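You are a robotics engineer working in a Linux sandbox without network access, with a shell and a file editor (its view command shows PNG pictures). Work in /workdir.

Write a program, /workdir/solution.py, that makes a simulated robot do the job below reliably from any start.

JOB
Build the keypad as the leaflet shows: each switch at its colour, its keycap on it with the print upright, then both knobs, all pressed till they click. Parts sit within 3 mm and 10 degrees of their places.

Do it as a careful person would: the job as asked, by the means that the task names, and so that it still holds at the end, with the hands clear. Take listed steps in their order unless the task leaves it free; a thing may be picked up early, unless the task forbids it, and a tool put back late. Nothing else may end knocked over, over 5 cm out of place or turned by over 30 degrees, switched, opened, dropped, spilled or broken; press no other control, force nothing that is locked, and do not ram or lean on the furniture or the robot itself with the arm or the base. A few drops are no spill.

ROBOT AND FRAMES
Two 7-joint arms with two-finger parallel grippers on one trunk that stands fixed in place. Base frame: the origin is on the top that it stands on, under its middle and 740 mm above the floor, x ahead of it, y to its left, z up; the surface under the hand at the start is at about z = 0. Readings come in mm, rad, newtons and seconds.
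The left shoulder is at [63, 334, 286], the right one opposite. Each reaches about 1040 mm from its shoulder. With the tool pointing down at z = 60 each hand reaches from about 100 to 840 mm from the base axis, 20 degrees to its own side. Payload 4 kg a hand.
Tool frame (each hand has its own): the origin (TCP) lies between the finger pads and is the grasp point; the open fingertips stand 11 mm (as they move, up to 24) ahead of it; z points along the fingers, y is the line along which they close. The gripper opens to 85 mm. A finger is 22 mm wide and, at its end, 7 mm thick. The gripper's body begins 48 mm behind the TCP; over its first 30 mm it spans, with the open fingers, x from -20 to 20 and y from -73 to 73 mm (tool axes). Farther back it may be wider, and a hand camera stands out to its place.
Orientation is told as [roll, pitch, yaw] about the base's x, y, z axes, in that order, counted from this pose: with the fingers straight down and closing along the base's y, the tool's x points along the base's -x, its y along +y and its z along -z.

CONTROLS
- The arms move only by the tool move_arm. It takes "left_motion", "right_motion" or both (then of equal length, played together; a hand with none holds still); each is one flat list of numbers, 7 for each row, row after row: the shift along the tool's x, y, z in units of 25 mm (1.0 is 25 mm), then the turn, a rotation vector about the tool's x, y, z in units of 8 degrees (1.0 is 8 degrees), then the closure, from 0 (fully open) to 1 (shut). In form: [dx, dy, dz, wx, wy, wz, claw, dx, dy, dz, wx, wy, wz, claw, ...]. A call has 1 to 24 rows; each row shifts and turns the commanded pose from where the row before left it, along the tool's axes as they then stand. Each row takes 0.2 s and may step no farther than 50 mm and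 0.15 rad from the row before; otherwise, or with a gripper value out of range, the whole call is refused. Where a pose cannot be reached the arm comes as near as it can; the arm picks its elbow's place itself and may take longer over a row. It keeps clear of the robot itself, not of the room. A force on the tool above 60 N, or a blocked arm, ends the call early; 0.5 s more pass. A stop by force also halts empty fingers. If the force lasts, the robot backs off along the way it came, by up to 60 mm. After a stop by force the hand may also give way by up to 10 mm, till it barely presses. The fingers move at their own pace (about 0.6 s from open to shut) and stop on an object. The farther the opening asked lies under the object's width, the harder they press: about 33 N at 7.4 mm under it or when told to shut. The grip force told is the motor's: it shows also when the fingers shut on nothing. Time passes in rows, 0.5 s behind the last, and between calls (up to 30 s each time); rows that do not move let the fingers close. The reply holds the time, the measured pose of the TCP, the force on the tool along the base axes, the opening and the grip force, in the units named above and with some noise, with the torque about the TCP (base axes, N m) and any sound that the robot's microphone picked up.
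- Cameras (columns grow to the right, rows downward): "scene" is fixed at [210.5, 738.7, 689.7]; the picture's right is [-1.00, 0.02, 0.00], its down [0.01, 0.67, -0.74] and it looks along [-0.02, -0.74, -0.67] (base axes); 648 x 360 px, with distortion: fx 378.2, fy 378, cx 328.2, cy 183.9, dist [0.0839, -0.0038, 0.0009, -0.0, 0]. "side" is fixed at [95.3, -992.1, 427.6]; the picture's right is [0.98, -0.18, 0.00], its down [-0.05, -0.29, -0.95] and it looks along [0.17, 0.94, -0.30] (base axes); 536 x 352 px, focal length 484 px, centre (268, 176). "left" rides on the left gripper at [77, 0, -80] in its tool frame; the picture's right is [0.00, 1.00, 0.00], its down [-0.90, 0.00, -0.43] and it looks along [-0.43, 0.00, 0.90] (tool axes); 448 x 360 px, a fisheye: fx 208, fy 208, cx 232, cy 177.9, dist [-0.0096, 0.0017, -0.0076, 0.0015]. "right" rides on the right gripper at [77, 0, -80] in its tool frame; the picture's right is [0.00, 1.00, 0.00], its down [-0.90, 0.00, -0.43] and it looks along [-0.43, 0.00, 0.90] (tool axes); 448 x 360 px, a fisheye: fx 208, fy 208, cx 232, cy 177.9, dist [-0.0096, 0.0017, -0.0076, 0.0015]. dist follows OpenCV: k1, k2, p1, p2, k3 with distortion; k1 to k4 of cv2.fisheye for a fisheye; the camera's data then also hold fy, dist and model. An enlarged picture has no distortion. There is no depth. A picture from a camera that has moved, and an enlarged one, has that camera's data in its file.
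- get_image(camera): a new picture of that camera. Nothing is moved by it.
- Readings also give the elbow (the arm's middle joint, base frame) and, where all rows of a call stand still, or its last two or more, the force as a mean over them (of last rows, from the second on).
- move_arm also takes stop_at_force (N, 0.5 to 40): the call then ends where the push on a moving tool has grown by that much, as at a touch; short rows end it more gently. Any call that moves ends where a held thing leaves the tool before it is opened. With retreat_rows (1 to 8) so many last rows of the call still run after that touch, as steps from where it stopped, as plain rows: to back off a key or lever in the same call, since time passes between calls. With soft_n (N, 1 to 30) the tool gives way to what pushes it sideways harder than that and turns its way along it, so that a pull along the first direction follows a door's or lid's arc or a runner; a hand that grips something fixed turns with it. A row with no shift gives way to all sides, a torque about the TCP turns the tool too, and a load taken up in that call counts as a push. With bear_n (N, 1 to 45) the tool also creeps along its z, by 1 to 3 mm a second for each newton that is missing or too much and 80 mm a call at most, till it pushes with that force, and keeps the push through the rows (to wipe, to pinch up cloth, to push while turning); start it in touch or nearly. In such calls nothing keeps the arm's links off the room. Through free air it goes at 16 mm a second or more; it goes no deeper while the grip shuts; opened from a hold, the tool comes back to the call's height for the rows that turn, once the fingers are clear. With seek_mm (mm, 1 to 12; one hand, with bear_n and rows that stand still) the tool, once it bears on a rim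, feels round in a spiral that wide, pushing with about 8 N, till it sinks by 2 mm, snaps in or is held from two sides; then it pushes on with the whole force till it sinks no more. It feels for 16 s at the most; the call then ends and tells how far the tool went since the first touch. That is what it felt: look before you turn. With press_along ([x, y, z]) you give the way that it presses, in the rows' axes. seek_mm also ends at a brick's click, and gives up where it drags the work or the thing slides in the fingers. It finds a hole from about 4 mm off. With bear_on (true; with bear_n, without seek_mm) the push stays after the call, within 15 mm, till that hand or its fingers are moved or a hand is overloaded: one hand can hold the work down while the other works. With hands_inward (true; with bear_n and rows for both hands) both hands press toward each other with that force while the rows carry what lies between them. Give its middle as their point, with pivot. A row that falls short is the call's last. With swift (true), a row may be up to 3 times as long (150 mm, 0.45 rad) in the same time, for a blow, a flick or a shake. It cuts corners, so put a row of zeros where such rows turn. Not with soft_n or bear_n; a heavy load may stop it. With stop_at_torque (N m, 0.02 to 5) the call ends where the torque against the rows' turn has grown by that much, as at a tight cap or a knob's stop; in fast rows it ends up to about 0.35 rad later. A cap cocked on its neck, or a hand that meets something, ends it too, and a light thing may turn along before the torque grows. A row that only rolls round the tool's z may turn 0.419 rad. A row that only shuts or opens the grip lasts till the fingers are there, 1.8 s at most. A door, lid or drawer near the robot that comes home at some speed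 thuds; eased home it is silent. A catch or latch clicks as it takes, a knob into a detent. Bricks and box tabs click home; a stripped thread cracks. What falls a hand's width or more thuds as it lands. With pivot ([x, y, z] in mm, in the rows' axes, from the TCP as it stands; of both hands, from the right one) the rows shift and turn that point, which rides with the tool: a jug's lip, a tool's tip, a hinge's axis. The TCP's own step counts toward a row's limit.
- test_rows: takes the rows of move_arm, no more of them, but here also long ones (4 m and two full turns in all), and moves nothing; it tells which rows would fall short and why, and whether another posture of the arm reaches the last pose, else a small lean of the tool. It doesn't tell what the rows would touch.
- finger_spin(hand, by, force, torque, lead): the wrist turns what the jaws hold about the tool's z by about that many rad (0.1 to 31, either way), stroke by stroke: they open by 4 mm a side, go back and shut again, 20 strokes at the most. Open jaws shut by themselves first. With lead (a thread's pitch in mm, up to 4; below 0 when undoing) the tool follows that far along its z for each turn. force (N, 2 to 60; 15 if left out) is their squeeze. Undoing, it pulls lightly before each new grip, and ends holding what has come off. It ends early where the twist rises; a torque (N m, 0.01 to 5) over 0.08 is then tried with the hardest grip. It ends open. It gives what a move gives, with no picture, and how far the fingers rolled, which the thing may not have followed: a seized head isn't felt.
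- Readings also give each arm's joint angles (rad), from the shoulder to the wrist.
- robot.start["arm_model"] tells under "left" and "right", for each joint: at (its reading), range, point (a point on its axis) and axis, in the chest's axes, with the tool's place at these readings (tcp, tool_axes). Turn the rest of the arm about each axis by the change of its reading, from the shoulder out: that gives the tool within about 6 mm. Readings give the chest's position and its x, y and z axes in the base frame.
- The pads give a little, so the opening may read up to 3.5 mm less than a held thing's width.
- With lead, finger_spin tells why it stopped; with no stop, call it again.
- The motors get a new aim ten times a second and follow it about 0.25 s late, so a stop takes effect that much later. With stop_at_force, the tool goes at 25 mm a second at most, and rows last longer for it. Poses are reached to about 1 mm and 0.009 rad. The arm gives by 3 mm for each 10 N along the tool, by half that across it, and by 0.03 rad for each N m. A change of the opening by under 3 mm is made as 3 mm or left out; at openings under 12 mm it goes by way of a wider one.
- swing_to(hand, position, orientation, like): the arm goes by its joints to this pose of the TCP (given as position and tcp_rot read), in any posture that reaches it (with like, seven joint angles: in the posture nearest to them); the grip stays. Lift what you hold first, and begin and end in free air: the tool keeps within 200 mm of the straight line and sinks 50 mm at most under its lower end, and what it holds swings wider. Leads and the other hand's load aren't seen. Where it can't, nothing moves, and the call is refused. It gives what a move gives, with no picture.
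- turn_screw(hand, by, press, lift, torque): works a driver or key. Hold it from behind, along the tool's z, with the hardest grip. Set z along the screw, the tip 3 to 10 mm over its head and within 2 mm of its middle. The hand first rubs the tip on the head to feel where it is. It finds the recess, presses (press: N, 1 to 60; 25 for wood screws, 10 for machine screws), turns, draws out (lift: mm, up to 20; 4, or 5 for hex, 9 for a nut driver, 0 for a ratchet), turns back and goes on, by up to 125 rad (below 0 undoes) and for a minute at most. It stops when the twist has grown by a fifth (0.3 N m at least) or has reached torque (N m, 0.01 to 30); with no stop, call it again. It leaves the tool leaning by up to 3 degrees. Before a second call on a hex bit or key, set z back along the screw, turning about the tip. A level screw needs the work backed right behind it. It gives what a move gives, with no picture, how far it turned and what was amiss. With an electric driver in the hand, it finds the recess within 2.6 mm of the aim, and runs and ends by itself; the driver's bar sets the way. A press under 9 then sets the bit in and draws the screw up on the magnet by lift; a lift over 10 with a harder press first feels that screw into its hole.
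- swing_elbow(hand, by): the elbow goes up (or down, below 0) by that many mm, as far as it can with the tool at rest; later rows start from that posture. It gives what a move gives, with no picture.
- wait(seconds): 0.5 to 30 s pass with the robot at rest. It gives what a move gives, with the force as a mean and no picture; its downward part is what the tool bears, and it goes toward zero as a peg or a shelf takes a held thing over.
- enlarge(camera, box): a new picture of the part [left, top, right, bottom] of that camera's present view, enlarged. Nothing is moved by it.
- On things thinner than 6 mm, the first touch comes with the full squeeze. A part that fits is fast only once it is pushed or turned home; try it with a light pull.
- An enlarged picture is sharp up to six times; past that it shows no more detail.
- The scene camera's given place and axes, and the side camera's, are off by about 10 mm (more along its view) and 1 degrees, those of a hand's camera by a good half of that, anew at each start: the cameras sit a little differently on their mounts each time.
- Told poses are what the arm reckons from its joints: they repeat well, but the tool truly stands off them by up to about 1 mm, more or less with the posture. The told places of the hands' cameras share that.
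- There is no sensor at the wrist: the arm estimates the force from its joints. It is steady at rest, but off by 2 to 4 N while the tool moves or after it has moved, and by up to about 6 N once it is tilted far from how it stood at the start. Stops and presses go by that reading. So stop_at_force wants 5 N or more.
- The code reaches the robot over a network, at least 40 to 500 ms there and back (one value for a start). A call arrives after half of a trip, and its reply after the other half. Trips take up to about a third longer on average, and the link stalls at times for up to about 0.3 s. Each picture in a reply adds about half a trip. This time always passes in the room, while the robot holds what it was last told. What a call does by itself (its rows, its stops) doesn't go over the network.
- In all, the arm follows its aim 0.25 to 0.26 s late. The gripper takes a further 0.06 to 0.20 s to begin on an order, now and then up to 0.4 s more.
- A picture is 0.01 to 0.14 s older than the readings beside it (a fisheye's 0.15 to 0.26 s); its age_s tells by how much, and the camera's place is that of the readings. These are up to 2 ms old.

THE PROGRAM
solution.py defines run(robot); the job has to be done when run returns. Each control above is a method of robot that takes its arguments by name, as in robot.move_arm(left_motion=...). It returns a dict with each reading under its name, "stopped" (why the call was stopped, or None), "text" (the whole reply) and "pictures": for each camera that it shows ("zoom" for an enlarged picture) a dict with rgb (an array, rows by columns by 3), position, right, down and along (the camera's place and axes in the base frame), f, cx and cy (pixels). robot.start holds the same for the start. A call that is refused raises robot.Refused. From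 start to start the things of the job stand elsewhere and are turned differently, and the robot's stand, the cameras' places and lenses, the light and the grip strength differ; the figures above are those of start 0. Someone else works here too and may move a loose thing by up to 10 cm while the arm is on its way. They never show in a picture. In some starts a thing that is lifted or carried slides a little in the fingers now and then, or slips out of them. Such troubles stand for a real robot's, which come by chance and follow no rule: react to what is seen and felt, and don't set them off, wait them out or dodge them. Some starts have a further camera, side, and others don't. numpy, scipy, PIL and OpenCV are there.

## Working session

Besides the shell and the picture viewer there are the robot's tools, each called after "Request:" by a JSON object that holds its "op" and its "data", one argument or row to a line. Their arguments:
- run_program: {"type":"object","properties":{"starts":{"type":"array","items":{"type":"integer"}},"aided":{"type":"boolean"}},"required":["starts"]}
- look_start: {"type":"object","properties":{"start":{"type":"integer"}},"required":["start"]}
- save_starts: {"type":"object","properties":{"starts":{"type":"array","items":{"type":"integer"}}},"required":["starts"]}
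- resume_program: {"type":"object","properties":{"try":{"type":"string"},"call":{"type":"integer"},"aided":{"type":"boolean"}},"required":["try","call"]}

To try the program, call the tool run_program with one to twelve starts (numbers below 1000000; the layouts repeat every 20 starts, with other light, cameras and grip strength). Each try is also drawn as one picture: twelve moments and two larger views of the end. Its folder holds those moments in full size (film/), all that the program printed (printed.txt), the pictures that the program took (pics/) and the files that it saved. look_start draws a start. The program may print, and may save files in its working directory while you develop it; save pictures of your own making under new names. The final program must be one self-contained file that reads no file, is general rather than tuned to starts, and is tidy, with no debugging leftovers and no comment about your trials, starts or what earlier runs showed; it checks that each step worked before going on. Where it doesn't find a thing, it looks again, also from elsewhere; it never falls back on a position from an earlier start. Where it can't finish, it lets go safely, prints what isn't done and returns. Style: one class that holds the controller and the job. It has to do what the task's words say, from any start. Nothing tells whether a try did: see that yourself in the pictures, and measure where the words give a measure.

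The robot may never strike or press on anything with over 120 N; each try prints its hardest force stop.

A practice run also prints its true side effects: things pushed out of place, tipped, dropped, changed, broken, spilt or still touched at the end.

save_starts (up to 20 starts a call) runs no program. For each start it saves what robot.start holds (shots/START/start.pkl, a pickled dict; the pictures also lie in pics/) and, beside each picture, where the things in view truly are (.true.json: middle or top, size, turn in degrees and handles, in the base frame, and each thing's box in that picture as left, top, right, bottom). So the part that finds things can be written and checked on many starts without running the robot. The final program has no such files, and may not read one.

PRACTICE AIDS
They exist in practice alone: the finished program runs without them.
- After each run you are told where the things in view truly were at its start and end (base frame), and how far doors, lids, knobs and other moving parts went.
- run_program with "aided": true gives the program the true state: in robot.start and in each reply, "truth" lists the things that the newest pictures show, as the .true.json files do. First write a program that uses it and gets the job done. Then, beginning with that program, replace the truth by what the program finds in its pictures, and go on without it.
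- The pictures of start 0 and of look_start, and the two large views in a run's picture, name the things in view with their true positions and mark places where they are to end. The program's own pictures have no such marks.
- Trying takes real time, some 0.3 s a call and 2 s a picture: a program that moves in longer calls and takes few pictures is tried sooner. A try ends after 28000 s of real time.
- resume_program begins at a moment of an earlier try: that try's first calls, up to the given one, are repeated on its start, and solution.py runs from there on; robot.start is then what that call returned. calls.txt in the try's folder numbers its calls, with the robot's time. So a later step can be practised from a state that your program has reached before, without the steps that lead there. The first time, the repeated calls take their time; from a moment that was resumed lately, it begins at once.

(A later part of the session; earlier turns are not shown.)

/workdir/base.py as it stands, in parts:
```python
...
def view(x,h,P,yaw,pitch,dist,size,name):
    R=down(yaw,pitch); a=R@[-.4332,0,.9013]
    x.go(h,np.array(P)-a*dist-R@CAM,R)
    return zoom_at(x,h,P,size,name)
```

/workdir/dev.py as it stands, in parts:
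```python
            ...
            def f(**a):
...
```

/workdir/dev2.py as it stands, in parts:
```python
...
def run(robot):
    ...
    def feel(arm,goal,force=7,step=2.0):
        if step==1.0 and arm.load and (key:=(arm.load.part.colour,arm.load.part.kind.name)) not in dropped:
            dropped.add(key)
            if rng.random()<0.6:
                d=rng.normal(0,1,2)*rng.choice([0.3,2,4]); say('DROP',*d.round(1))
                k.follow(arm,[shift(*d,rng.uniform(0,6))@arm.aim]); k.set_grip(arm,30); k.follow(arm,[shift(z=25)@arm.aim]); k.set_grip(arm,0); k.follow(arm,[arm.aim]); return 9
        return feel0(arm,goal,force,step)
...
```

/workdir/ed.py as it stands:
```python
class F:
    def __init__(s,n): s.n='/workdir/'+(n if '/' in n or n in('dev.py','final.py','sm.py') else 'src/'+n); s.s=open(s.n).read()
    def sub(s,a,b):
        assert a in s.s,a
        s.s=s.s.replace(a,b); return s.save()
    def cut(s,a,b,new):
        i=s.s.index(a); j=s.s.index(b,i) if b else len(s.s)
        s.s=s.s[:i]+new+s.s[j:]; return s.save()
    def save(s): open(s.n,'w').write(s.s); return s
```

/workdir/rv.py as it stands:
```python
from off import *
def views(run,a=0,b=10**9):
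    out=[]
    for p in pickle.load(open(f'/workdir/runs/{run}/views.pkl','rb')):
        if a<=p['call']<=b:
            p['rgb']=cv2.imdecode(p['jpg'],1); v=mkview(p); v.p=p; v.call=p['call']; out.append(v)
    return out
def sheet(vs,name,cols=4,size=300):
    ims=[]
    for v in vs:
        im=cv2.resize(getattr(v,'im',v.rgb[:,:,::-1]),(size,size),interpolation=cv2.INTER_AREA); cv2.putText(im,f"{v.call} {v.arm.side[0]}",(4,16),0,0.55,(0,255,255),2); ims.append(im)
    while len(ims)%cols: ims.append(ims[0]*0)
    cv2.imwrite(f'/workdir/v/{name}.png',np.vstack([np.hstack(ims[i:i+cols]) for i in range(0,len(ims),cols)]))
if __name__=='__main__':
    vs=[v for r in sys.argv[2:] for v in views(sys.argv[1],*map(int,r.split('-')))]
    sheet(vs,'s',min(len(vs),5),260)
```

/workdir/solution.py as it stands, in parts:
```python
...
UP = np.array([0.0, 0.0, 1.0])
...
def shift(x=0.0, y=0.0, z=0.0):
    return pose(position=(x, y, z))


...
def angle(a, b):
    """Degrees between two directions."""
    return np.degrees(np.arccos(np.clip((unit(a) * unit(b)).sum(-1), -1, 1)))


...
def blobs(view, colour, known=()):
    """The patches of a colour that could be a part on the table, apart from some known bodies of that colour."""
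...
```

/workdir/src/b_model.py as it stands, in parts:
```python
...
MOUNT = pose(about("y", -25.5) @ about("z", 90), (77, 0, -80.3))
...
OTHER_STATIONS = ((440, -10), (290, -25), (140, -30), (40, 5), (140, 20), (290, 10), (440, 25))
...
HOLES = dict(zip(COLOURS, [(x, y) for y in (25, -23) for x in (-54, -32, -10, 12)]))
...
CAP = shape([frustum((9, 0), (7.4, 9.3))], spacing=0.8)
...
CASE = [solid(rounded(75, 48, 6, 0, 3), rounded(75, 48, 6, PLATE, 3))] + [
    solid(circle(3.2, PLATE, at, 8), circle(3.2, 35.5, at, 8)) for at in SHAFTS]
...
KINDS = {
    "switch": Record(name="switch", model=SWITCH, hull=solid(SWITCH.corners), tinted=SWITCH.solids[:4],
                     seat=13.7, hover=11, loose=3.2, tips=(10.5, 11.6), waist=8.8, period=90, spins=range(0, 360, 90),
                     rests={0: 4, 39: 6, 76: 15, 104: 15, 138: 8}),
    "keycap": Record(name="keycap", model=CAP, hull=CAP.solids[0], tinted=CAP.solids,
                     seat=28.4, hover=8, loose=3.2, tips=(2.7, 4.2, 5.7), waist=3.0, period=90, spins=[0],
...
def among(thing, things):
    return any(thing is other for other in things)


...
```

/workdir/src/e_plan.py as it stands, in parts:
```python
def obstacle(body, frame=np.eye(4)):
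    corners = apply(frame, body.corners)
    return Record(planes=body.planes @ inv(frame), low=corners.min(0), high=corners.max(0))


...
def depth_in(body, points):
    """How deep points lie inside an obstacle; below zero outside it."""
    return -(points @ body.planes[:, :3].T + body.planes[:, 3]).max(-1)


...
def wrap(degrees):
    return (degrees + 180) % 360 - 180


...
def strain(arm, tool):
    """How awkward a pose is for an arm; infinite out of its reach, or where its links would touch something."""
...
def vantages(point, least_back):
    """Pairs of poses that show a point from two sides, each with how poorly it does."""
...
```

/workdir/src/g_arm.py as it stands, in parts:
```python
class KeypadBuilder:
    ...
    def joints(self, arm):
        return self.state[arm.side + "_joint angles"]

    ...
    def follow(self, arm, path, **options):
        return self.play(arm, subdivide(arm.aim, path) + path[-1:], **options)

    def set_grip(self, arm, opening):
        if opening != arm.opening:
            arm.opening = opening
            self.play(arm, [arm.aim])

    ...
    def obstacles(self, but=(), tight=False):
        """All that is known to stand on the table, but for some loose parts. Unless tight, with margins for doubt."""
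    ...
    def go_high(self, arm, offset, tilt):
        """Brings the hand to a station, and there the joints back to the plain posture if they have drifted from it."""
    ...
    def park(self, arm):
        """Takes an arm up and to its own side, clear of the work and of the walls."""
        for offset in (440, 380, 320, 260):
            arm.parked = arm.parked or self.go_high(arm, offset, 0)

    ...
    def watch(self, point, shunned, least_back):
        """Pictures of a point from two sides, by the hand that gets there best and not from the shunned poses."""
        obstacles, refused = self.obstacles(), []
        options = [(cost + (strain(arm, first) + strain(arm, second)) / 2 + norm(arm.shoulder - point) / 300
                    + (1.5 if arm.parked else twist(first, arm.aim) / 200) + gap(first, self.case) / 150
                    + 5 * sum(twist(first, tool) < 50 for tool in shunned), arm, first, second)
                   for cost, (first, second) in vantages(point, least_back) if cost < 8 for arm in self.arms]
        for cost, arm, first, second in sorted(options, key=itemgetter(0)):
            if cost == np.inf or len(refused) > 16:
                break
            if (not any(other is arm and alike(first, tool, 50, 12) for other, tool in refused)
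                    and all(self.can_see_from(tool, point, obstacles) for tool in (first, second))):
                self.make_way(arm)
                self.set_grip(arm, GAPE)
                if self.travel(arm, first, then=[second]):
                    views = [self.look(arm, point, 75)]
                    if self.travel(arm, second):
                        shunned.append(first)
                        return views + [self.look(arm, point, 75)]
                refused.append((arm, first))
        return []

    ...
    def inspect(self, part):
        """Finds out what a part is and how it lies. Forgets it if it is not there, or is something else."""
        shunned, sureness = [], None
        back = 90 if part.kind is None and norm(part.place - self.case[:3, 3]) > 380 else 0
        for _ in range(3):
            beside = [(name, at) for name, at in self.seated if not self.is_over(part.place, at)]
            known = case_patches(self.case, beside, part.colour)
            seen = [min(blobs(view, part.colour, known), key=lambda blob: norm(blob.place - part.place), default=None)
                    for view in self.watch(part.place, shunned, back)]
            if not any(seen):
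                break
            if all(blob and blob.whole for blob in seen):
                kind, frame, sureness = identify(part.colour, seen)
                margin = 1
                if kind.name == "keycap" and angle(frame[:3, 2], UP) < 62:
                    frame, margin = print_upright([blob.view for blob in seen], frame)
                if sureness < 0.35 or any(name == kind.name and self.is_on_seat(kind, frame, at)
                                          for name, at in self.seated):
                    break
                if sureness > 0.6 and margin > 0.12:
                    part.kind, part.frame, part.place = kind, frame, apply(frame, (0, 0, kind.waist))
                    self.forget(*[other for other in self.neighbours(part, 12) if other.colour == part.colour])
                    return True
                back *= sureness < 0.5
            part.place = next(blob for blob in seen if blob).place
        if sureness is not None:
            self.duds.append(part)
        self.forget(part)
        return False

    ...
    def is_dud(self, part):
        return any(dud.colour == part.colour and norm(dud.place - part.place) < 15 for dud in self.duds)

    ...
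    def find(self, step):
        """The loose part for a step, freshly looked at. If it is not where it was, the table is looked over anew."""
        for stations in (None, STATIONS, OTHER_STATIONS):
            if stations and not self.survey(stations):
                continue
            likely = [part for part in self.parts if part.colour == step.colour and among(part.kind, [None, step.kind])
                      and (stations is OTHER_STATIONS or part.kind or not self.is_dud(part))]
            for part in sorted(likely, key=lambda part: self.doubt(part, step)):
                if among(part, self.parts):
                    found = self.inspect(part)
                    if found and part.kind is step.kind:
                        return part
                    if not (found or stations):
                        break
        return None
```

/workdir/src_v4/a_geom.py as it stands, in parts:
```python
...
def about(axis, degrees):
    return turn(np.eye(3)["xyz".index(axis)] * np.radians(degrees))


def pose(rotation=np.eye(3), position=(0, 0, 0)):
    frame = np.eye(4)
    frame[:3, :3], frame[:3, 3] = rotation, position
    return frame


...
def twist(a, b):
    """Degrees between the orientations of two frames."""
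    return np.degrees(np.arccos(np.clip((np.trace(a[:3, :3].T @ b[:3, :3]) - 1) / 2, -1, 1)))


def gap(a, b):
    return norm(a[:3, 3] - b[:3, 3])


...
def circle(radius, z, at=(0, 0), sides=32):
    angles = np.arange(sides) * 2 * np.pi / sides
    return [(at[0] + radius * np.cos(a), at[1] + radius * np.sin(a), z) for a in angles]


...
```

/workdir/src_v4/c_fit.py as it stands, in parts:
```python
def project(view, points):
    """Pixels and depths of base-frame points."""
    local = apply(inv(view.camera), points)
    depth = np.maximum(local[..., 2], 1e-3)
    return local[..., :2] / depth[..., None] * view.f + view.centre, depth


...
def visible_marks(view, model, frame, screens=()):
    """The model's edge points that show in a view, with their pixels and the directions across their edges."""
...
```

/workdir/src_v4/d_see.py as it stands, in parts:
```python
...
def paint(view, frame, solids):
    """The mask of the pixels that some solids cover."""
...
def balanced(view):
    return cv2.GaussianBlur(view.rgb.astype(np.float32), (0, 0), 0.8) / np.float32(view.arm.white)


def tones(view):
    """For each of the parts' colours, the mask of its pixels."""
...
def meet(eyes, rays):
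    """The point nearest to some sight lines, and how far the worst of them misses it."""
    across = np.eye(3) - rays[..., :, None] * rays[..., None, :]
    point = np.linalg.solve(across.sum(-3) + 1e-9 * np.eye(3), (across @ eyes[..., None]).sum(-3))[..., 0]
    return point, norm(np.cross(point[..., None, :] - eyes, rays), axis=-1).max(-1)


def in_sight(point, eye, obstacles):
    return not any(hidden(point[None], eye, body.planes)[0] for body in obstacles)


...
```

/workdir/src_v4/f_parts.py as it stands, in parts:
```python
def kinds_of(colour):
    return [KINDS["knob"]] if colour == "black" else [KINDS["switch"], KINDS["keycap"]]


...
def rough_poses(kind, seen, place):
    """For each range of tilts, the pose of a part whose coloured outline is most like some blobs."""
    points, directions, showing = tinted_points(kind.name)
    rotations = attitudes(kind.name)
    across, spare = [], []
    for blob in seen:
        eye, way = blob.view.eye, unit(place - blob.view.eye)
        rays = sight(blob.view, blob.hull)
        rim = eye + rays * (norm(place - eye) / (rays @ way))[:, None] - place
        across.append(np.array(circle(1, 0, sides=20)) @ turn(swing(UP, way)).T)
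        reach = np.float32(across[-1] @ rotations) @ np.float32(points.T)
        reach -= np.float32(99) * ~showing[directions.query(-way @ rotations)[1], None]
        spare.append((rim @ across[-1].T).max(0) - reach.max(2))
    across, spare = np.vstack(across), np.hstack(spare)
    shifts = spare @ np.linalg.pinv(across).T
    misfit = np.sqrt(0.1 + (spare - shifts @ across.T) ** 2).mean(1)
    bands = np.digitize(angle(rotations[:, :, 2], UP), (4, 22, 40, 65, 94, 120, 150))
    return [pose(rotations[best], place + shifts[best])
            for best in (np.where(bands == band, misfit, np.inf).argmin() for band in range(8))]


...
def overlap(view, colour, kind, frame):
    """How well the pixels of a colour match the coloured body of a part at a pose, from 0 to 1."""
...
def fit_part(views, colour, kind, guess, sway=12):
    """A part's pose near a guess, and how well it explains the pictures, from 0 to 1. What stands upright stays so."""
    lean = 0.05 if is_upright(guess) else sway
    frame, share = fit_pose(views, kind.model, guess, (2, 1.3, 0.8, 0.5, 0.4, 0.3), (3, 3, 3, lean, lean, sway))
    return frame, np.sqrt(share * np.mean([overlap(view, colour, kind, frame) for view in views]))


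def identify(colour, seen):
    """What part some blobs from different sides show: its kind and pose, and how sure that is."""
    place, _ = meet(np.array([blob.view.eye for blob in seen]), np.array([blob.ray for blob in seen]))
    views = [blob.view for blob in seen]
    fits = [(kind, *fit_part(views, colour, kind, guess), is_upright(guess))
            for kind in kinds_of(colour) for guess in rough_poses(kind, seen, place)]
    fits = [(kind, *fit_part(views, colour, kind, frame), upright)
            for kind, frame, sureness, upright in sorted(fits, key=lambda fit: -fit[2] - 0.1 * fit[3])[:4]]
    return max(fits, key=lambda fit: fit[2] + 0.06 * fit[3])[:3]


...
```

View /workdir/v/s.png

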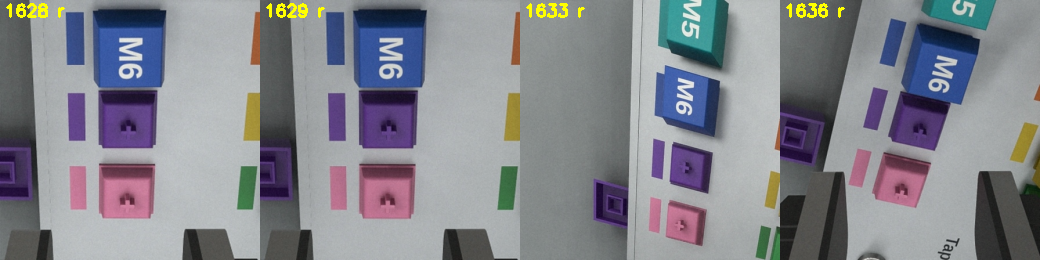

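```bash
cd /workdir && python - <<'P'
from ed import F
F('f_parts.py').sub('''def identify(colour, seen):
    """What part some blobs from different sides show: its kind and pose, and how sure that is."""''','''def identify(colour, kinds, seen):
    """Which of some kinds of part blobs from different sides show, at what pose, and how sure that is."""''').sub("for kind in kinds_of(colour) for guess","for kind in kinds for guess")
g=F('g_arm.py')
g.sub("""                kind, frame, sureness = identify(part.colour, seen)
""","""                kinds = [KINDS["keycap"]] if ("switch", HOLES.get(part.colour)) in beside else kinds_of(part.colour)
                kind, frame, sureness = identify(part.colour, kinds, seen)
""")
g.sub("""        obstacles, refused = self.obstacles(), []
        options = [(cost + (strain(arm, first) + strain(arm, second)) / 2 + norm(arm.shoulder - point) / 300
                    + (1.5 if arm.parked else twist(first, arm.aim) / 200) + gap(first, self.case) / 150
                    + 5 * sum(twist(first, tool) < 50 for tool in shunned), arm, first, second)
                   for cost, (first, second) in vantages(point, least_back) if cost < 8 for arm in self.arms]
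""","""        obstacles, options, refused = self.obstacles(), [], []
        case = obstacle(CASE[0], self.case)
        rim = [corner for corner in point + np.array(circle(8, -4, sides=4)) if depth_in(case, corner) < -1]
        for cost, (first, second) in vantages(point, least_back):
            if cost < 8:
                cost += gap(first, self.case) / 150 + 5 * sum(twist(first, tool) < 50 for tool in shunned)
                cost += sum(not in_sight(corner, (tool @ MOUNT)[:3, 3], [case])
                            for corner, tool in product(rim, (first, second)))
                options += [(cost + (strain(arm, first) + strain(arm, second)) / 2 + norm(arm.shoulder - point) / 300
                             + (1.5 if arm.parked else twist(first, arm.aim) / 200), arm, first, second)
                            for arm in self.arms]
""")
g.sub("""            likely = [part for part in self.parts if part.colour == step.colour and among(part.kind, [None, step.kind])
                      and (stations is OTHER_STATIONS or part.kind or not self.is_dud(part))]""","""            likely = [part for part in self.parts if part.colour == step.colour and (
                stations is OTHER_STATIONS or part.kind is step.kind or part.kind is None and not self.is_dud(part))]""")
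P
grep -B2 -A1 REFUSED runs/021_start37/log.txt | cut -c1-200 | head -20; python - <<'P'
import numpy as np
np.set_printoptions(suppress=True,linewidth=200,precision=2)
J=np.load('/workdir/runs/021_start37/joints.npy')
print(J[(J[:,0]>2520)&(J[:,0]<2640)&(J[:,1]==0)][::3].round(1))
P
```

```text
2533    > right [248.2, -28.7, 21.7] F [0.9, -1.6, 6.9] w 17.9 7 []
2533    = feel right [ 247.9  -28.7   21.2  -61.8 -107.1  -35.7] 7 2.00 -> 0.62
2541   REFUSED swing_to it found no way there; nothing moved
2551   . identify (keycap [240.7 -15.1  -0.5   0.   -0.   30.9] 0.94)
2551   . print_upright 0.35
2551   = inspect pink@[241. -15.   3.] keycap T0 -> True
2558   REFUSED swing_to it found no way there; nothing moved
2559   ~ right hand would fall short: row 4, 5, 6, 7 (row 4: joint 6, 7 at its end (1 is at the shoulder); short by 10.0 mm and 0.017 rad; another posture of t
--
2602  fit purple-keycap
2602   survey ((210 -15) (80 -15) (80 30) (190 30))
2617    REFUSED swing_to it found no way there; nothing moved
2628    SW swing_to left [ 0.3  0.2 -0.6  1.5 -0.1  1.7 -0.8] -> [ 0.7  0.1 -0.1  1.5 -0.2  1.7 -0.8] [107.0, 301.1, 703.1] None
2661    SW swing_to left [ 0.2 -0.1  0.5  1.7  0.   1.5  0.3] -> [-0.3 -0.1  0.1  1.7  0.   1.5  0.4] [35.1, 329.1, 706.2] None
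2664    REFUSED swing_to it found no way there; nothing moved
2671    ~ right hand would fall short: row 1 (row 1: joint 6, 7 at its end (1 is at the shoulder); short by 9.0 mm and 0.0 rad; another posture of the arm reach
[[2521.     0.   210.1  269.9   41.7  238.1  -20.8  510.     1.1    1.    -0.1    2.1    0.4   -1.     0.1]
 [2525.     0.   210.9  269.1   62.1  235.9  -34.   527.     1.     1.    -0.1    2.1    0.4   -1.     0.1]
 [2528.     0.   210.2  268.2   57.6  237.8  -32.1  524.     1.     1.    -0.1    2.1    0.4   -1.     0.1]
 [2532.     0.   247.7  -28.9   40.6  405.9 -239.8  507.     0.3    1.     0.1    2.2    1.8   -1.1    0.1]
 [2535.     0.   254.3  -39.5   39.6  409.1 -246.1  505.8    0.3    1.     0.1    2.2    1.8   -1.1    0.1]
 [2539.     0.   328.6 -438.7  371.8   55.  -286.1  704.    -1.7   -0.1   -1.1    1.7    3.1   -1.5   -2.6]
 [2544.     0.   329.  -263.2  267.9   38.  -237.9  695.9   -1.4   -0.2   -1.4    2.     2.9   -1.2   -1.8]
 [2547.     0.   325.9   39.7   85.2  102.   -49.9  598.    -1.8   -0.7   -2.4    1.8    2.5   -0.9   -0.4]
 [2554.     0.   289.1 -177.   202.4   26.1 -192.   682.1   -1.4   -0.3   -1.7    2.1    2.8   -1.    -1.2]
 [2557.     0.   330.3 -439.5  371.2  152.  -181.   669.    -2.2   -0.4   -1.2    1.7    2.8   -1.6   -2.2]
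 [2572.     0.   240.6 -122.6  163.2  -42.2  -68.   598.9   -1.2   -0.7   -1.4    2.2    2.4   -1.2   -2.5]
 [2580.     0.   240.6  -15.6   43.3   41.   -42.9  592.9   -1.6   -0.7   -2.3    2.1    2.3   -0.7   -2.7]
 [2584.     0.   240.5  -16.3   60.9   32.1  -55.   603.1   -1.5   -0.7   -2.2    2.1    2.3   -0.7   -2.8]
 [2589.     0.   245.    40.7   91.8   57.9  -78.9  624.    -1.6   -0.6   -2.5    1.9    2.6   -0.8   -1.6]
 [2592.     0.   249.4   88.2   94.5   52.8  -52.9  603.    -1.6   -0.7   -2.5    1.7    2.6   -0.9   -0.3]
 [2598.     0.   250.2   88.5   56.9   59.   -33.   584.1   -1.6   -0.8   -2.5    1.8    2.5   -0.8   -0.3]
 [2601.     0.   250.5   87.9   82.6   49.8  -42.9  594.    -1.6   -0.7   -2.4    1.8    2.5   -0.9   -0.3]
 [2606.     0.   286.6 -139.8  212.5   17.  -187.9  680.    -1.4   -0.3   -1.7    2.1    2.7   -1.    -1.2]
 [2609.     0.   326.4 -440.1  372.8  132.  -193.   677.1   -2.1   -0.4   -1.2    1.7    2.8   -1.6   -2.2]
 [2614.     0.   327.2 -319.   372.2  109.2  -97.   632.9   -1.8   -0.6   -1.     1.7    2.6   -1.7   -2.3]]
```

```bash
cd /workdir && cat > fl.py <<'P'
import numpy as np,sys,os,re
for r in sys.argv[1:]:
    if not os.path.exists(r+'/joints.npy'): continue
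    J=np.load(r+'/joints.npy'); out=[]
    for side in (1,0):
        K=J[J[:,1]==side]; f=K[:,13]<0; ch=np.nonzero(np.diff(f.astype(int)))[0]
        if len(ch): out.append(('L' if side else 'R')+':'+' '.join(f"{int(K[i+1,0])}{'-' if f[i+1] else '+'}" for i in ch[:10])+f' n={f.sum()}')
    ref=open(r+'/log.txt').read().count('REFUSED')
    if out or ref: print(r[5:],*out,'refused',ref)
P
python fl.py runs/01[6-9]_start* runs/021*; grep -h "SW swing_to" runs/01[6-9]*/log.txt runs/021*/log.txt | awk '{s=$0; sub(/\].*/,"",s); sub(/.*\[/,"",s); n=split(s,a," "); if (a[6]<0) print}' | cut -c1-170 | head
```

```text
017_start28 R:612- 687+ n=20 refused 0
018_start24 L:826- 831+ n=4 refused 0
019_start35 R:897- 903+ n=4 refused 0
021_start37 R:2520- 2687+ n=64 refused 4
021_start38 L:538- 548+ 567- 576+ n=11 refused 0
 646   SW swing_to right [-1.4  0.8 -2.1  1.7 -2.5 -1.8  2.5] -> [-0.6 -0.1 -0.1  1.7 -0.   1.5  0.4] [40.0, -324.2, 706.0] None
2679    SW swing_to right [-1.6 -1.  -0.9  1.5  2.  -1.6 -2.8] -> [ 0.4  0.1 -0.4  1.5  0.5  1.2 -0.9] [117.1, -312.2, 701.9] None
```

```bash
cd /workdir && python - <<'P'
from ed import F
g=F('g_arm.py')
g.sub('''clear of the work and of the walls."""
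''','''clear of the work. A wrist that has flipped is first turned back."""
        if not arm.parked and self.joints(arm)[5] < 0:
            self.go_high(arm, 190, 30)
''')
s=open('dev2.py').read()
s=s.replace("""k.follow(arm,[shift(*d,rng.uniform(0,6))@arm.aim]); k.set_grip(arm,30)""","""k.follow(arm,[shift(0,0,rng.uniform(8,40))@arm.aim]); k.follow(arm,[shift(*d)@arm.aim]); k.set_grip(arm,30)""").replace("rng.choice([0.3,2,4])","rng.choice([2,8,20])").replace("rng.random()<0.6","rng.random()<0.5")
open('dev2.py','w').write(s)
P
./mk.sh dev2.py && python -c "import solution"; awk 'length>120{print FILENAME": "FNR}' src/*.py; cat > sk.py <<'P'
from fx import *
import solution as S
V=views('021_start37',1727,1731); print(len(V))
V[0].arm.white=V[0].p['white']
seen=[min(blobs(v,'purple'),key=lambda b:norm(b.place-[214,76,10])) for v in V]
k,f,s=identify('purple',[KINDS['keycap']],seen); print(k.name,f[:3,3].round(),angle(f[:3,2],UP).round(),round(s,2))
P
python sk.py
```

```text
2
keycap [214.  76.   2.] 0.0 0.6
```

```bash
cd /workdir && cat >> sk.py <<'P'
place,_=meet(np.array([b.view.eye for b in seen]),np.array([b.ray for b in seen])); kind=KINDS['keycap']
for g in rough_poses(kind,seen,place):
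    f2,s2=fit_part(V,'purple',kind,g); print(round(angle(g[:3,2],UP)),round(angle(f2[:3,2],UP)),f2[:3,3].round(),round(s2,2),[round(overlap(v,'purple',kind,f2),2) for v in V])
for v in V:
    v.im=v.rgb[:,:,::-1].copy()
    for p in visible_marks(v,kind.model,f)[1]: cv2.circle(v.im,tuple(p.round().astype(int).tolist()),1,(0,255,255),-1)
    print(v.eye.round())
sheet(V,'s',2,448)
P
python sk.py
```

```text
2
keycap [214.  76.   2.] 0.0 0.6
0 0 [215.  76.   5.] 0.65 [np.float64(0.84), np.float64(0.75)]
18 19 [215.  76.   4.] 0.67 [np.float64(0.87), np.float64(0.74)]
36 41 [214.  74.   4.] 0.65 [np.float64(0.83), np.float64(0.79)]
45 48 [215.  74.   5.] 0.62 [np.float64(0.84), np.float64(0.74)]
72 66 [215.  73.   7.] 0.59 [np.float64(0.86), np.float64(0.65)]
117 122 [215.  80.  10.] 0.63 [np.float64(0.85), np.float64(0.75)]
144 148 [214.  78.  12.] 0.65 [np.float64(0.93), np.float64(0.75)]
153 149 [213.  76.  11.] 0.61 [np.float64(0.84), np.float64(0.75)]
[237. 130. 172.]
[283.  40. 153.]
```

View /workdir/v/s.png

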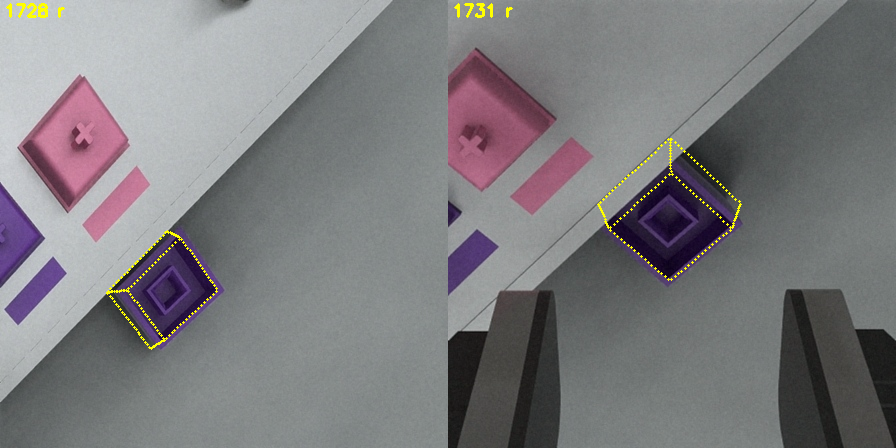

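```bash
cd /workdir && cat > sk2.py <<'P'
from fx import *
V=views('021_start37',1727,1731); ims=[]
for v in V:
    h,s,val=cv2.split(cv2.cvtColor(balanced(v),cv2.COLOR_RGB2HSV)); px=project(v,np.array([[215,76,8.]]))[0][0]
    crop=lambda im:cv2.resize(cv2.getRectSubPix(im,(190,190),tuple(map(float,px))),(250,250))
    m2=((abs(wrap(h-270))<24)&(s>0.28)&(val>0.06)).astype(np.uint8)
    ims.append(np.hstack([crop(np.uint8(255*(v.rgb[:,:,::-1]/255.)**0.5)),crop(np.dstack([tones(v)['purple']*255]*3)),crop(np.dstack([m2*255]*3))]))
    m=paint(v,pose(about('z',14.6)@about('x',180),(215,76,9.3)),CAP.solids)>0
    print(v.arm.white,'val',np.percentile(val[m],[5,25,50,75,95]).round(2),'sat',np.percentile(s[m],[5,25,50]).round(2))
cv2.imwrite('v/s.png',np.vstack(ims))
P
python sk2.py
```

```text
[137. 142. 141.] val [0.41 0.5  0.61 0.73 0.9 ] sat [0.21 0.45 0.48]
[137. 142. 141.] val [0.27 0.32 0.42 0.68 1.09] sat [0.01 0.29 0.49]
```

View /workdir/v/s.png

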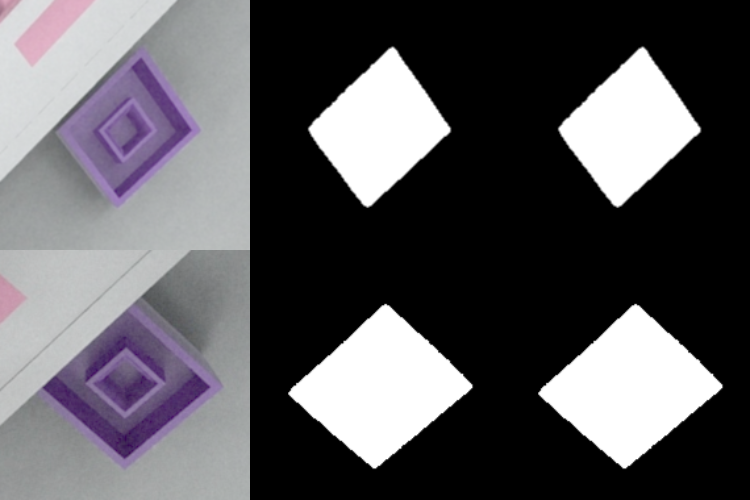

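```bash
cd /workdir && python - <<'P'
from ed import F
F('f_parts.py').sub("(4, 22, 40, 65, 94, 120, 150))","(4, 22, 40, 65, 94, 120, 150, 176))").sub("for band in range(8))]","for band in range(9))]")
P
./mk.sh dev2.py && python sk.py | head -12
```

```text
2
keycap [214.  77.   9.] 166.0 0.67
0 0 [215.  76.   5.] 0.65 [np.float64(0.84), np.float64(0.75)]
18 19 [215.  76.   4.] 0.67 [np.float64(0.87), np.float64(0.74)]
36 41 [214.  74.   4.] 0.65 [np.float64(0.83), np.float64(0.79)]
45 48 [215.  74.   5.] 0.62 [np.float64(0.84), np.float64(0.74)]
72 66 [215.  73.   7.] 0.59 [np.float64(0.86), np.float64(0.65)]
117 122 [215.  80.  10.] 0.63 [np.float64(0.85), np.float64(0.75)]
144 148 [214.  78.  12.] 0.65 [np.float64(0.93), np.float64(0.75)]
153 149 [213.  76.  11.] 0.61 [np.float64(0.84), np.float64(0.75)]
180 170 [214.  77.  10.] 0.7 [np.float64(0.94), np.float64(0.78)]
[237. 130. 172.]
```

Request:
{"op": "run_program", "data": {
  "starts": [39,32]
}}

```text
start 39: the program ran to its end; ended at 3055 s after 2396 calls; force stops 0; side effects: none; picture: runs/022_start39/film.png
truly, at the start (base frame, mm): keypad case middle [285.0, 118.0, 18.0], turned -81.0 degrees; red key switch middle [381.0, 365.0, 9.0], turned 57.0 degrees; red keycap middle [437.0, 10.0, 5.0], turned 62.0 degrees; orange key switch middle [189.0, 290.0, 9.0], turned 156.0 degrees; orange keycap middle [166.0, 4.0, 5.0], turned 66.0 degrees; yellow key switch middle [430.0, 224.0, 9.0], turned -120.0 degrees; yellow keycap middle [377.0, 93.0, 5.0], turned -46.0 degrees; green key switch middle [251.0, 447.0, 9.0], turned -113.0 degrees; green keycap middle [173.0, -176.0, 5.0], turned 82.0 degrees; teal key switch middle [168.0, 158.0, 9.0], turned 178.0 degrees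; teal keycap middle [293.0, -14.0, 11.0], turned -95.0 degrees; blue key switch middle [337.0, 298.0, 18.0], turned -90.0 degrees; blue keycap middle [470.0, -88.0, 5.0], turned -123.0 degrees; purple key switch middle [187.0, 349.0, 9.0], turned -65.0 degrees; purple keycap middle [177.0, -71.0, 5.0], turned -46.0 degrees; pink key switch middle [294.0, 440.0, 9.0], turned -42.0 degrees
truly, at the end (base frame, mm): keypad case middle [280.0, 115.0, 18.0], turned -79.0 degrees; red key switch middle [294.0, 173.0, 23.0], turned -169.0 degrees; red keycap middle [294.0, 173.0, 33.0], turned -79.0 degrees; orange key switch middle [298.0, 151.0, 23.0], turned -169.0 degrees; orange keycap middle [298.0, 151.0, 33.0], turned -79.0 degrees; yellow key switch middle [302.0, 130.0, 23.0], turned 11.0 degrees; yellow keycap middle [302.0, 130.0, 33.0], turned -79.0 degrees; green key switch middle [306.0, 108.0, 23.0], turned 11.0 degrees; green keycap middle [306.0, 108.0, 33.0], turned -79.0 degrees; teal key switch middle [247.0, 164.0, 23.0], turned -79.0 degrees; teal keycap middle [247.0, 164.0, 33.0], turned -79.0 degrees; blue key switch middle [251.0, 142.0, 23.0], turned -79.0 degrees; blue keycap middle [251.0, 142.0, 33.0], turned -79.0 degrees; purple key switch middle [255.0, 121.0, 23.0], turned 11.0 degrees; purple keycap middle [255.0, 121.0, 33.0], turned -79.0 degrees; pink key switch middle [259.0, 99.0, 23.0], turned -79.0 degrees
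undone [] calls 2396 real 2508
cpu 265

start 32: the program ran to its end; ended at 10194 s after 20671 calls; force stops 1, the hardest at 60 N; side effects: none; picture: runs/022_start32/film.png
truly, at the start (base frame, mm): keypad case middle [150.0, 112.0, 18.0], turned 174.0 degrees; red key switch middle [287.0, 342.0, 18.0], turned -90.0 degrees; red keycap middle [314.0, -126.0, 11.0], turned -72.0 degrees; orange key switch middle [189.0, 309.0, 9.0], turned -5.0 degrees; orange keycap middle [277.0, 44.0, 5.0], turned 108.0 degrees; yellow key switch middle [311.0, 174.0, 9.0], turned -40.0 degrees; yellow keycap middle [307.0, -32.0, 11.0], turned -147.0 degrees; green key switch middle [187.0, 394.0, 8.0], turned -62.0 degrees; green keycap middle [90.0, -53.0, 5.0], turned -153.0 degrees; teal key switch middle [193.0, 205.0, 9.0], turned -27.0 degrees; teal keycap middle [94.0, -13.0, 5.0], turned 131.0 degrees; blue key switch middle [320.0, 267.0, 8.0], turned 79.0 degrees; blue keycap middle [329.0, -196.0, 9.0], turned 13.0 degrees; purple key switch middle [266.0, 324.0, 12.0], turned 163.0 degrees; purple keycap middle [150.0, -49.0, 5.0], turned -123.0 degrees; pink key switch middle [397.0, 339.0, 9.0], turned -147.0 degrees
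truly, at the end (base frame, mm): keypad case middle [151.0, 110.0, 18.0], turned 173.0 degrees; red key switch middle [201.0, 79.0, 23.0], turned -97.0 degrees; red keycap middle [201.0, 79.0, 33.0], turned 173.0 degrees; orange key switch middle [179.0, 82.0, 23.0], turned -97.0 degrees; orange keycap middle [179.0, 82.0, 33.0], turned 173.0 degrees; yellow key switch middle [158.0, 84.0, 23.0], turned 83.0 degrees; yellow keycap middle [158.0, 84.0, 33.0], turned 173.0 degrees; green key switch middle [136.0, 87.0, 23.0], turned 173.0 degrees; green keycap middle [136.0, 87.0, 33.0], turned 173.0 degrees; teal key switch middle [207.0, 127.0, 23.0], turned -7.0 degrees; teal keycap middle [207.0, 127.0, 33.0], turned 174.0 degrees; blue key switch middle [185.0, 129.0, 23.0], turned 83.0 degrees; blue keycap middle [284.0, 75.0, 8.0], turned -59.0 degrees; purple key switch middle [163.0, 132.0, 23.0], turned -97.0 degrees; purple keycap middle [150.0, -49.0, 5.0], turned -123.0 degrees; pink key switch middle [141.0, 134.0, 23.0], turned -97.0 degrees
undone ['blue-keycap', 'purple-keycap', 'pink-keycap', 'black-knob', 'black-knob'] calls 20671 real 11105
cpu 637
```

```bash
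cd /workdir; python sm.py runs/022_start* | cut -c1-360 | head -36; grep -B12 -A12 "passed its limit" runs/022_start32/log.txt | cut -c1-200 | head -50
```

```text
== runs/022_start32 short 16167 undone ['blue-keycap', 'purple-keycap', 'pink-keycap', 'black-knob', 'black-knob'] calls 20671 real 11105
cpu 637
   plain: Rd0.8 Rd1.2
   110 red-switch  i i R T! SEC! I! S! i i L d1.4 *25
   294 orange-switch  i R d3.8 d6.0 {stopped in row 2 (right hand): SLIP} ISIN! ISIN! SEC! I! S! i i i i R60 P i R36 d1.2 *25
   535 yellow-switch  i i R DROP -1.4 2.8 tips! i R27 d1.1 *25
   627 green-switch  i i R30 P i R37 d1.0 *25
   733 blue-switch  i R60 P i R37 DROP 4.3 5.9 tips! i R15 T! i R15 T! i R15 P S! i R37 d1.2 *25
   1018 purple-switch  i L30 P i R37 DROP 54.7 18.3 SEC! i R15 P i R37 d4.3 d1.3 *25
   1179 pink-switch  i i L P i R {stopped in row 5 (right hand): SLIP} SEC! i i L60 P i R36 DROP 1.3 0.4 ISIN! ISIN! SEC! i R15 T! S! i R15 T! i R15 P i R30 P i R37 d1.5 *25
   1574 red-keycap  i i R P i R DROP -1.6 -2.0 ISIN! ISIN! SEC! I! S! i i R30 P i R30 P i R d0.5 *25
   1881 yellow-keycap  i R P i R DROP -9.9 1.8 SEC! I! S! I! I! I! I! I! I! S! i i C! R P i R30 P i R30 P S! i R d0.0 *25
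   2465 green-keycap  i i L15 {N (the readings are from after the stop)} P i R DROP 3.6 -6.9 ISIN! ISIN! SEC! i R15 P i R45 P i R d1.0 *25
   2662 teal-keycap  i L30 P i R d1.0 *25
   2733 blue-keycap  i R30 P i R DROP -2.8 0.7 ISIN! ISIN! SEC! I! S! i I! i C! R30 P i R45 {w 1 (row 1: the arm would meet the robot} T! I! S! I! S! I! FAIL!
   4125 blue-keycap  S! I! S! I! FAIL!
   4949 purple-keycap  S! I! S! FAIL!
   5482 purple-keycap  S! I! S! FAIL!
   6000 pink-keycap  I! S! I! S! I! FAIL!
   7159 pink-keycap  S! I! S! I! FAIL!
   7985 blue-keycap  I! S! I! S! I! FAIL!
   9119 purple-keycap  S! I! S! FAIL!
   9633 pink-keycap  I! S! I! S! I! FAIL!
   1077 black-knob  I! S! I! I! S! I! I! FAIL!
   1252 black-knob  S! I! I! S! I! I! I! FAIL!
   1427 black-knob  S! I! I! S! I! I! I! FAIL!
   1603 black-knob  S! I! I! S! I! I! FAIL!
   1747 black-knob  S! I! I! S! I! I! I! FAIL!
   1921 black-knob  S! I! I! S! I! I! FAIL!
== runs/022_start39 short 4 undone [] calls 2396 real 2508
cpu 265
   plain: Rd2.7 Rd1.5 Ld1.1 Rd0.4 Rd-0.4 Rd0.2
   110 red-switch  i i L DROP 2.2 23.5 SEC! i R P i R36 d-0.1 *25
   264 yellow-switch  i i R DROP -11.6 2.6 SEC! i R30 P i R35 d0.3 *25
   376 green-switch  i i L15 P i L DROP -10.0 7.7 SEC! I! S! i R60 P i R37 d1.1 *25
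   607 teal-switch  i R P i R30 P i R37 DROP -2.4 5.1 tips! i R15 T! i R15 T! S! i R30 T! i R15 P i R35 d0.5 *25
2465  fit green-keycap
2472   . identify (keycap [ 90.1 -53.3   0.3  -0.    0.   27.3] 0.85)
2472   . print_upright 0.42
2472   = inspect green@[ 90. -53.   3.] keycap T0 -> True
2478   . identify (keycap [ 92.5 -14.9  -0.2   0.    0.   37.6] 0.87)
2478   . print_upright 0.38
2478   = inspect teal@[ 93. -15.   3.] keycap T0 -> True
2483   SW swing_to right [-2.   0.2 -1.8  1.7  0.1  1.5  0.2] -> [-0.6 -0.  -0.2  1.7 -0.   1.5  0.4] [40.9, -323.9, 706.0] None
2485   = choose green@[ 90. -53.   3.] keycap T0 green-keycap -> PLAN left green lean15 yaw-63 open28 cost1.6 held[   0.8   -0.    29.2 -119.3 -119.3   15.7] spinNone goal[285.  40.  30.] gl10 T5
2485   take PLAN left green lean15 yaw-63 open28 cost1.6 held[   0.8   -0.    29.2 -119.3 -119.3   15.7] spinNone goal[285.  40.  30.] gl10 T5
2496    > left [94.4, -59.1, 27.7] F [-0.9, -1.0, -0.3] w 27.4 7 []
2496    = feel left [  93.3  -58.5   28.4 -146.    89.3   19.2] 7 2.00 -> 1.45
2497    > left [94.2, -59.5, 28.2] F [-1.7, 1.2, 1.5] w 16.6  ['stopped in row 1 (left hand): the force on the tool passed its limit at 60 N (the readings are from after the stop); the commanded']
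2498   = take -> True
2498   put_down left green-keycap ([ 285.    40.4   29.7 -122.   122.    10.7])
2503    > left [285.0, 40.7, 29.5] F [-1.2, 2.1, 1.5] w 16.6 7 []
2503    = feel left [ 285.    40.4   28.9 -122.   122.    10.7] 7 2.00 -> 0.68
2512   . identify (keycap [285.1  46.7   0.   -0.   -0.   -0.5] 0.95)
2512   . print_upright 0.48
2512   = inspect green@[285.  47.   3.] keycap T0 -> True
2517   = choose green@[285.  47.   3.] keycap T0 green-keycap -> PLAN right green lean0 yaw-0 open28 cost0.0 held[  -0.    0.   27.    0. -180.   -0.] spin0 goal[136.  87.  56.] gl1 T1
2517   take PLAN right green lean0 yaw-0 open28 cost0.0 held[  -0.    0.   27.    0. -180.   -0.] spin0 goal[136.  87.  56.] gl1 T1
2527    > right [284.1, 45.7, 26.8] F [2.4, 0.2, 2.4] w 27.7 7 []
2527    = feel right [284.7  45.8  27.  180.   -1.1   0. ] 7 2.00 -> 0.61
2529    = seen_in_hand right -> ([   0.5    0.1   27.3   -0.2 -179.4   -0.5] 0.75)
```

```bash
cd /workdir && n=$(grep -n "the arm would meet the robot" runs/022_start32/log.txt | awk -F: '$0 ~ />/ {print $1; exit}'); sed -n "$((n-10)),$((n+22))p" runs/022_start32/log.txt | cut -c1-250 | uniq -f1 ; python - <<'P'
import numpy as np
np.set_printoptions(suppress=True,linewidth=200,precision=2)
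J=np.load('/workdir/runs/022_start32/joints.npy'); K=J[J[:,1]==0]
print(K[-14:].round(2))
P
```

```text
2950   put_down right None ([290.7  78.3  31.3 168.3  45.1 -23.7])
2955    > right [290.8, 78.2, 30.3] F [0.9, -1.0, 2.1] w 18.0 7 []
2955    = feel right [290.7  78.3  30.5 168.3  45.1 -23.7] 7 2.00 -> 0.24
2964   . identify (keycap [ 288.3   76.5    8.9  119.3   32.6 -102.3] 0.91)
2964   = inspect blue@[286.  75.   8.] keycap T99 -> True
2966   = choose blue@[286.  75.   8.] keycap T99 blue-keycap -> PLAN right blue lean45 yaw30 open28 cost1.6 held[   2.4   -0.    28.1   -0.  -126.2    0. ] spinNone goal[301. 105.  26.] gl38 T16
2966   take PLAN right blue lean45 yaw30 open28 cost1.6 held[   2.4   -0.    28.1   -0.  -126.2    0. ] spinNone goal[301. 105.  26.] gl38 T16
2968    ~ right hand would fall short: row 5 (row 5: joint 4, 6 at its end (1 is at the shoulder); short by 41.0 mm and 0.0 rad; another posture of the arm reac
2976    > right [249.5, 54.3, 49.2] F [0.1, -0.5, 1.3] w 27.7  ["right hand out of reach, approached as far as the arm can: row 1 (row 1: the arm would meet the robot's body; short by 10.0 mm and"]
2977    SW swing_elbow right [ 2.4  2.1  2.   2.5  1.2 -1.5 -2.8] -> [ 2.4  2.1  2.   2.5  1.2 -1.5 -2.8] [-185.9, -63.1, 72.9] None
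2977   = take -> False
2978   ~ right hand would fall short: row 1, 2, 3, 4, 5 (row 1: the arm would meet the robot's body; short by 41.0 mm and 0.0 rad; another posture of the arm r
2980   ~ right hand would fall short: row 1, 2, 3, 4, 5 (row 1: the arm would meet the robot's body; short by 101.0 mm and 0.0 rad; another posture of the arm 
2981   ~ right hand would fall short: row 1, 2, 3, 4, 5, 6 (row 1: the arm would meet the robot's body; short by 41.0 mm and 0.0 rad; another posture of the ar
2983   ~ right hand would fall short: row 1, 2, 3, 4, 5, 6 (row 1: the arm would meet the robot's body; short by 101.0 mm and 0.0 rad; another posture of the a
2984   ~ right hand would fall short: row 1, 2, 3, 4, 5, 6 (row 1: the arm would meet the robot's body; short by 41.0 mm and 0.0 rad; another posture of the ar
2986   ~ right hand would fall short: row 1, 2, 3, 4, 5, 6 (row 1: the arm would meet the robot's body; short by 101.0 mm and 0.0 rad; another posture of the a
2987   ~ right hand would fall short: row 1, 2, 3, 4, 5 (row 1: the arm would meet the robot's body; short by 41.0 mm and 0.0 rad; another posture of the arm r
2989   ~ right hand would fall short: row 1, 2, 3, 4, 5 (row 1: the arm would meet the robot's body; short by 101.0 mm and 0.0 rad; another posture of the arm 
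2990   ~ right hand would fall short: row 1, 2, 3, 4, 5 (row 1: the arm would meet the robot's body; short by 41.0 mm and 0.0 rad; another posture of the arm r
2992   ~ right hand would fall short: row 1, 2, 3, 4, 5 (row 1: the arm would meet the robot's body; short by 101.0 mm and 0.0 rad; another posture of the arm 
2994   ~ right hand would fall short: row 1, 2, 3, 4 (row 1: the arm would meet the robot's body; short by 41.0 mm and 0.0 rad; another posture of the arm reac
2996   ~ right hand would fall short: row 1, 2, 3, 4, 5 (row 1: the arm would meet the robot's body; short by 101.0 mm and 0.0 rad; another posture of the arm 
2997   ~ right hand would fall short: row 1, 2, 3, 4, 5 (row 1: the arm would meet the robot's body; short by 41.0 mm and 0.0 rad; another posture of the arm r
[[2952.      0.    230.1   100.6    89.5   303.   -168.9   590.      0.61    0.77   -0.62    1.71    0.15    0.81    0.01]
 [2953.      0.    290.4    78.2    71.2   282.1  -107.9   566.9     0.8     0.84   -0.3     1.46    0.09    1.11   -0.56]
 [2954.      0.    290.8    78.2    50.6   286.9  -101.    556.      0.81    0.88   -0.29    1.47    0.1     1.07   -0.56]
 [2955.      0.    290.8    78.2    30.3   292.1   -93.7   546.1     0.81    0.91   -0.29    1.48    0.1     1.03   -0.56]
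 [2956.      0.    290.8    78.2    30.3   292.1   -93.7   546.1     0.81    0.91   -0.29    1.48    0.1     1.03   -0.56]
 [2957.      0.    293.8    80.1    56.2   287.   -103.    557.8     0.8     0.87   -0.29    1.46    0.1     1.09   -0.56]
 [2958.      0.    293.8    80.     55.9   287.   -101.9   558.      0.8     0.87   -0.29    1.46    0.1     1.09   -0.56]
 [2960.      0.    183.5    79.9    86.6   163.9  -122.    635.8     1.13    0.59   -0.21    1.88    0.19    0.7    -0.93]
 [2963.      0.    286.1    75.1    66.4   224.   -122.    613.      0.92    0.68   -0.21    1.77    0.2     0.71   -0.71]
 [2967.      0.    285.6    75.3    66.6   224.   -122.    613.      0.92    0.68   -0.21    1.77    0.2     0.71   -0.72]
 [2972.      0.    218.5    36.5    85.2  -193.    -94.    524.8     2.42    0.95    1.1     2.51    0.3    -0.32   -1.49]
 [2975.      0.    238.3    47.1    63.1  -180.    -57.    496.9     2.31    1.03    1.04    2.48    0.28   -0.4    -1.49]
 [2976.      0.    249.5    54.3    49.2  -185.9   -63.1    72.9     2.36    2.09    2.05    2.46    1.22   -1.54   -2.75]
 [2993.      0.    249.6    54.5    49.1  -185.9   -63.1    72.9     2.35    2.09    2.05    2.46    1.22   -1.54   -2.75]]
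```

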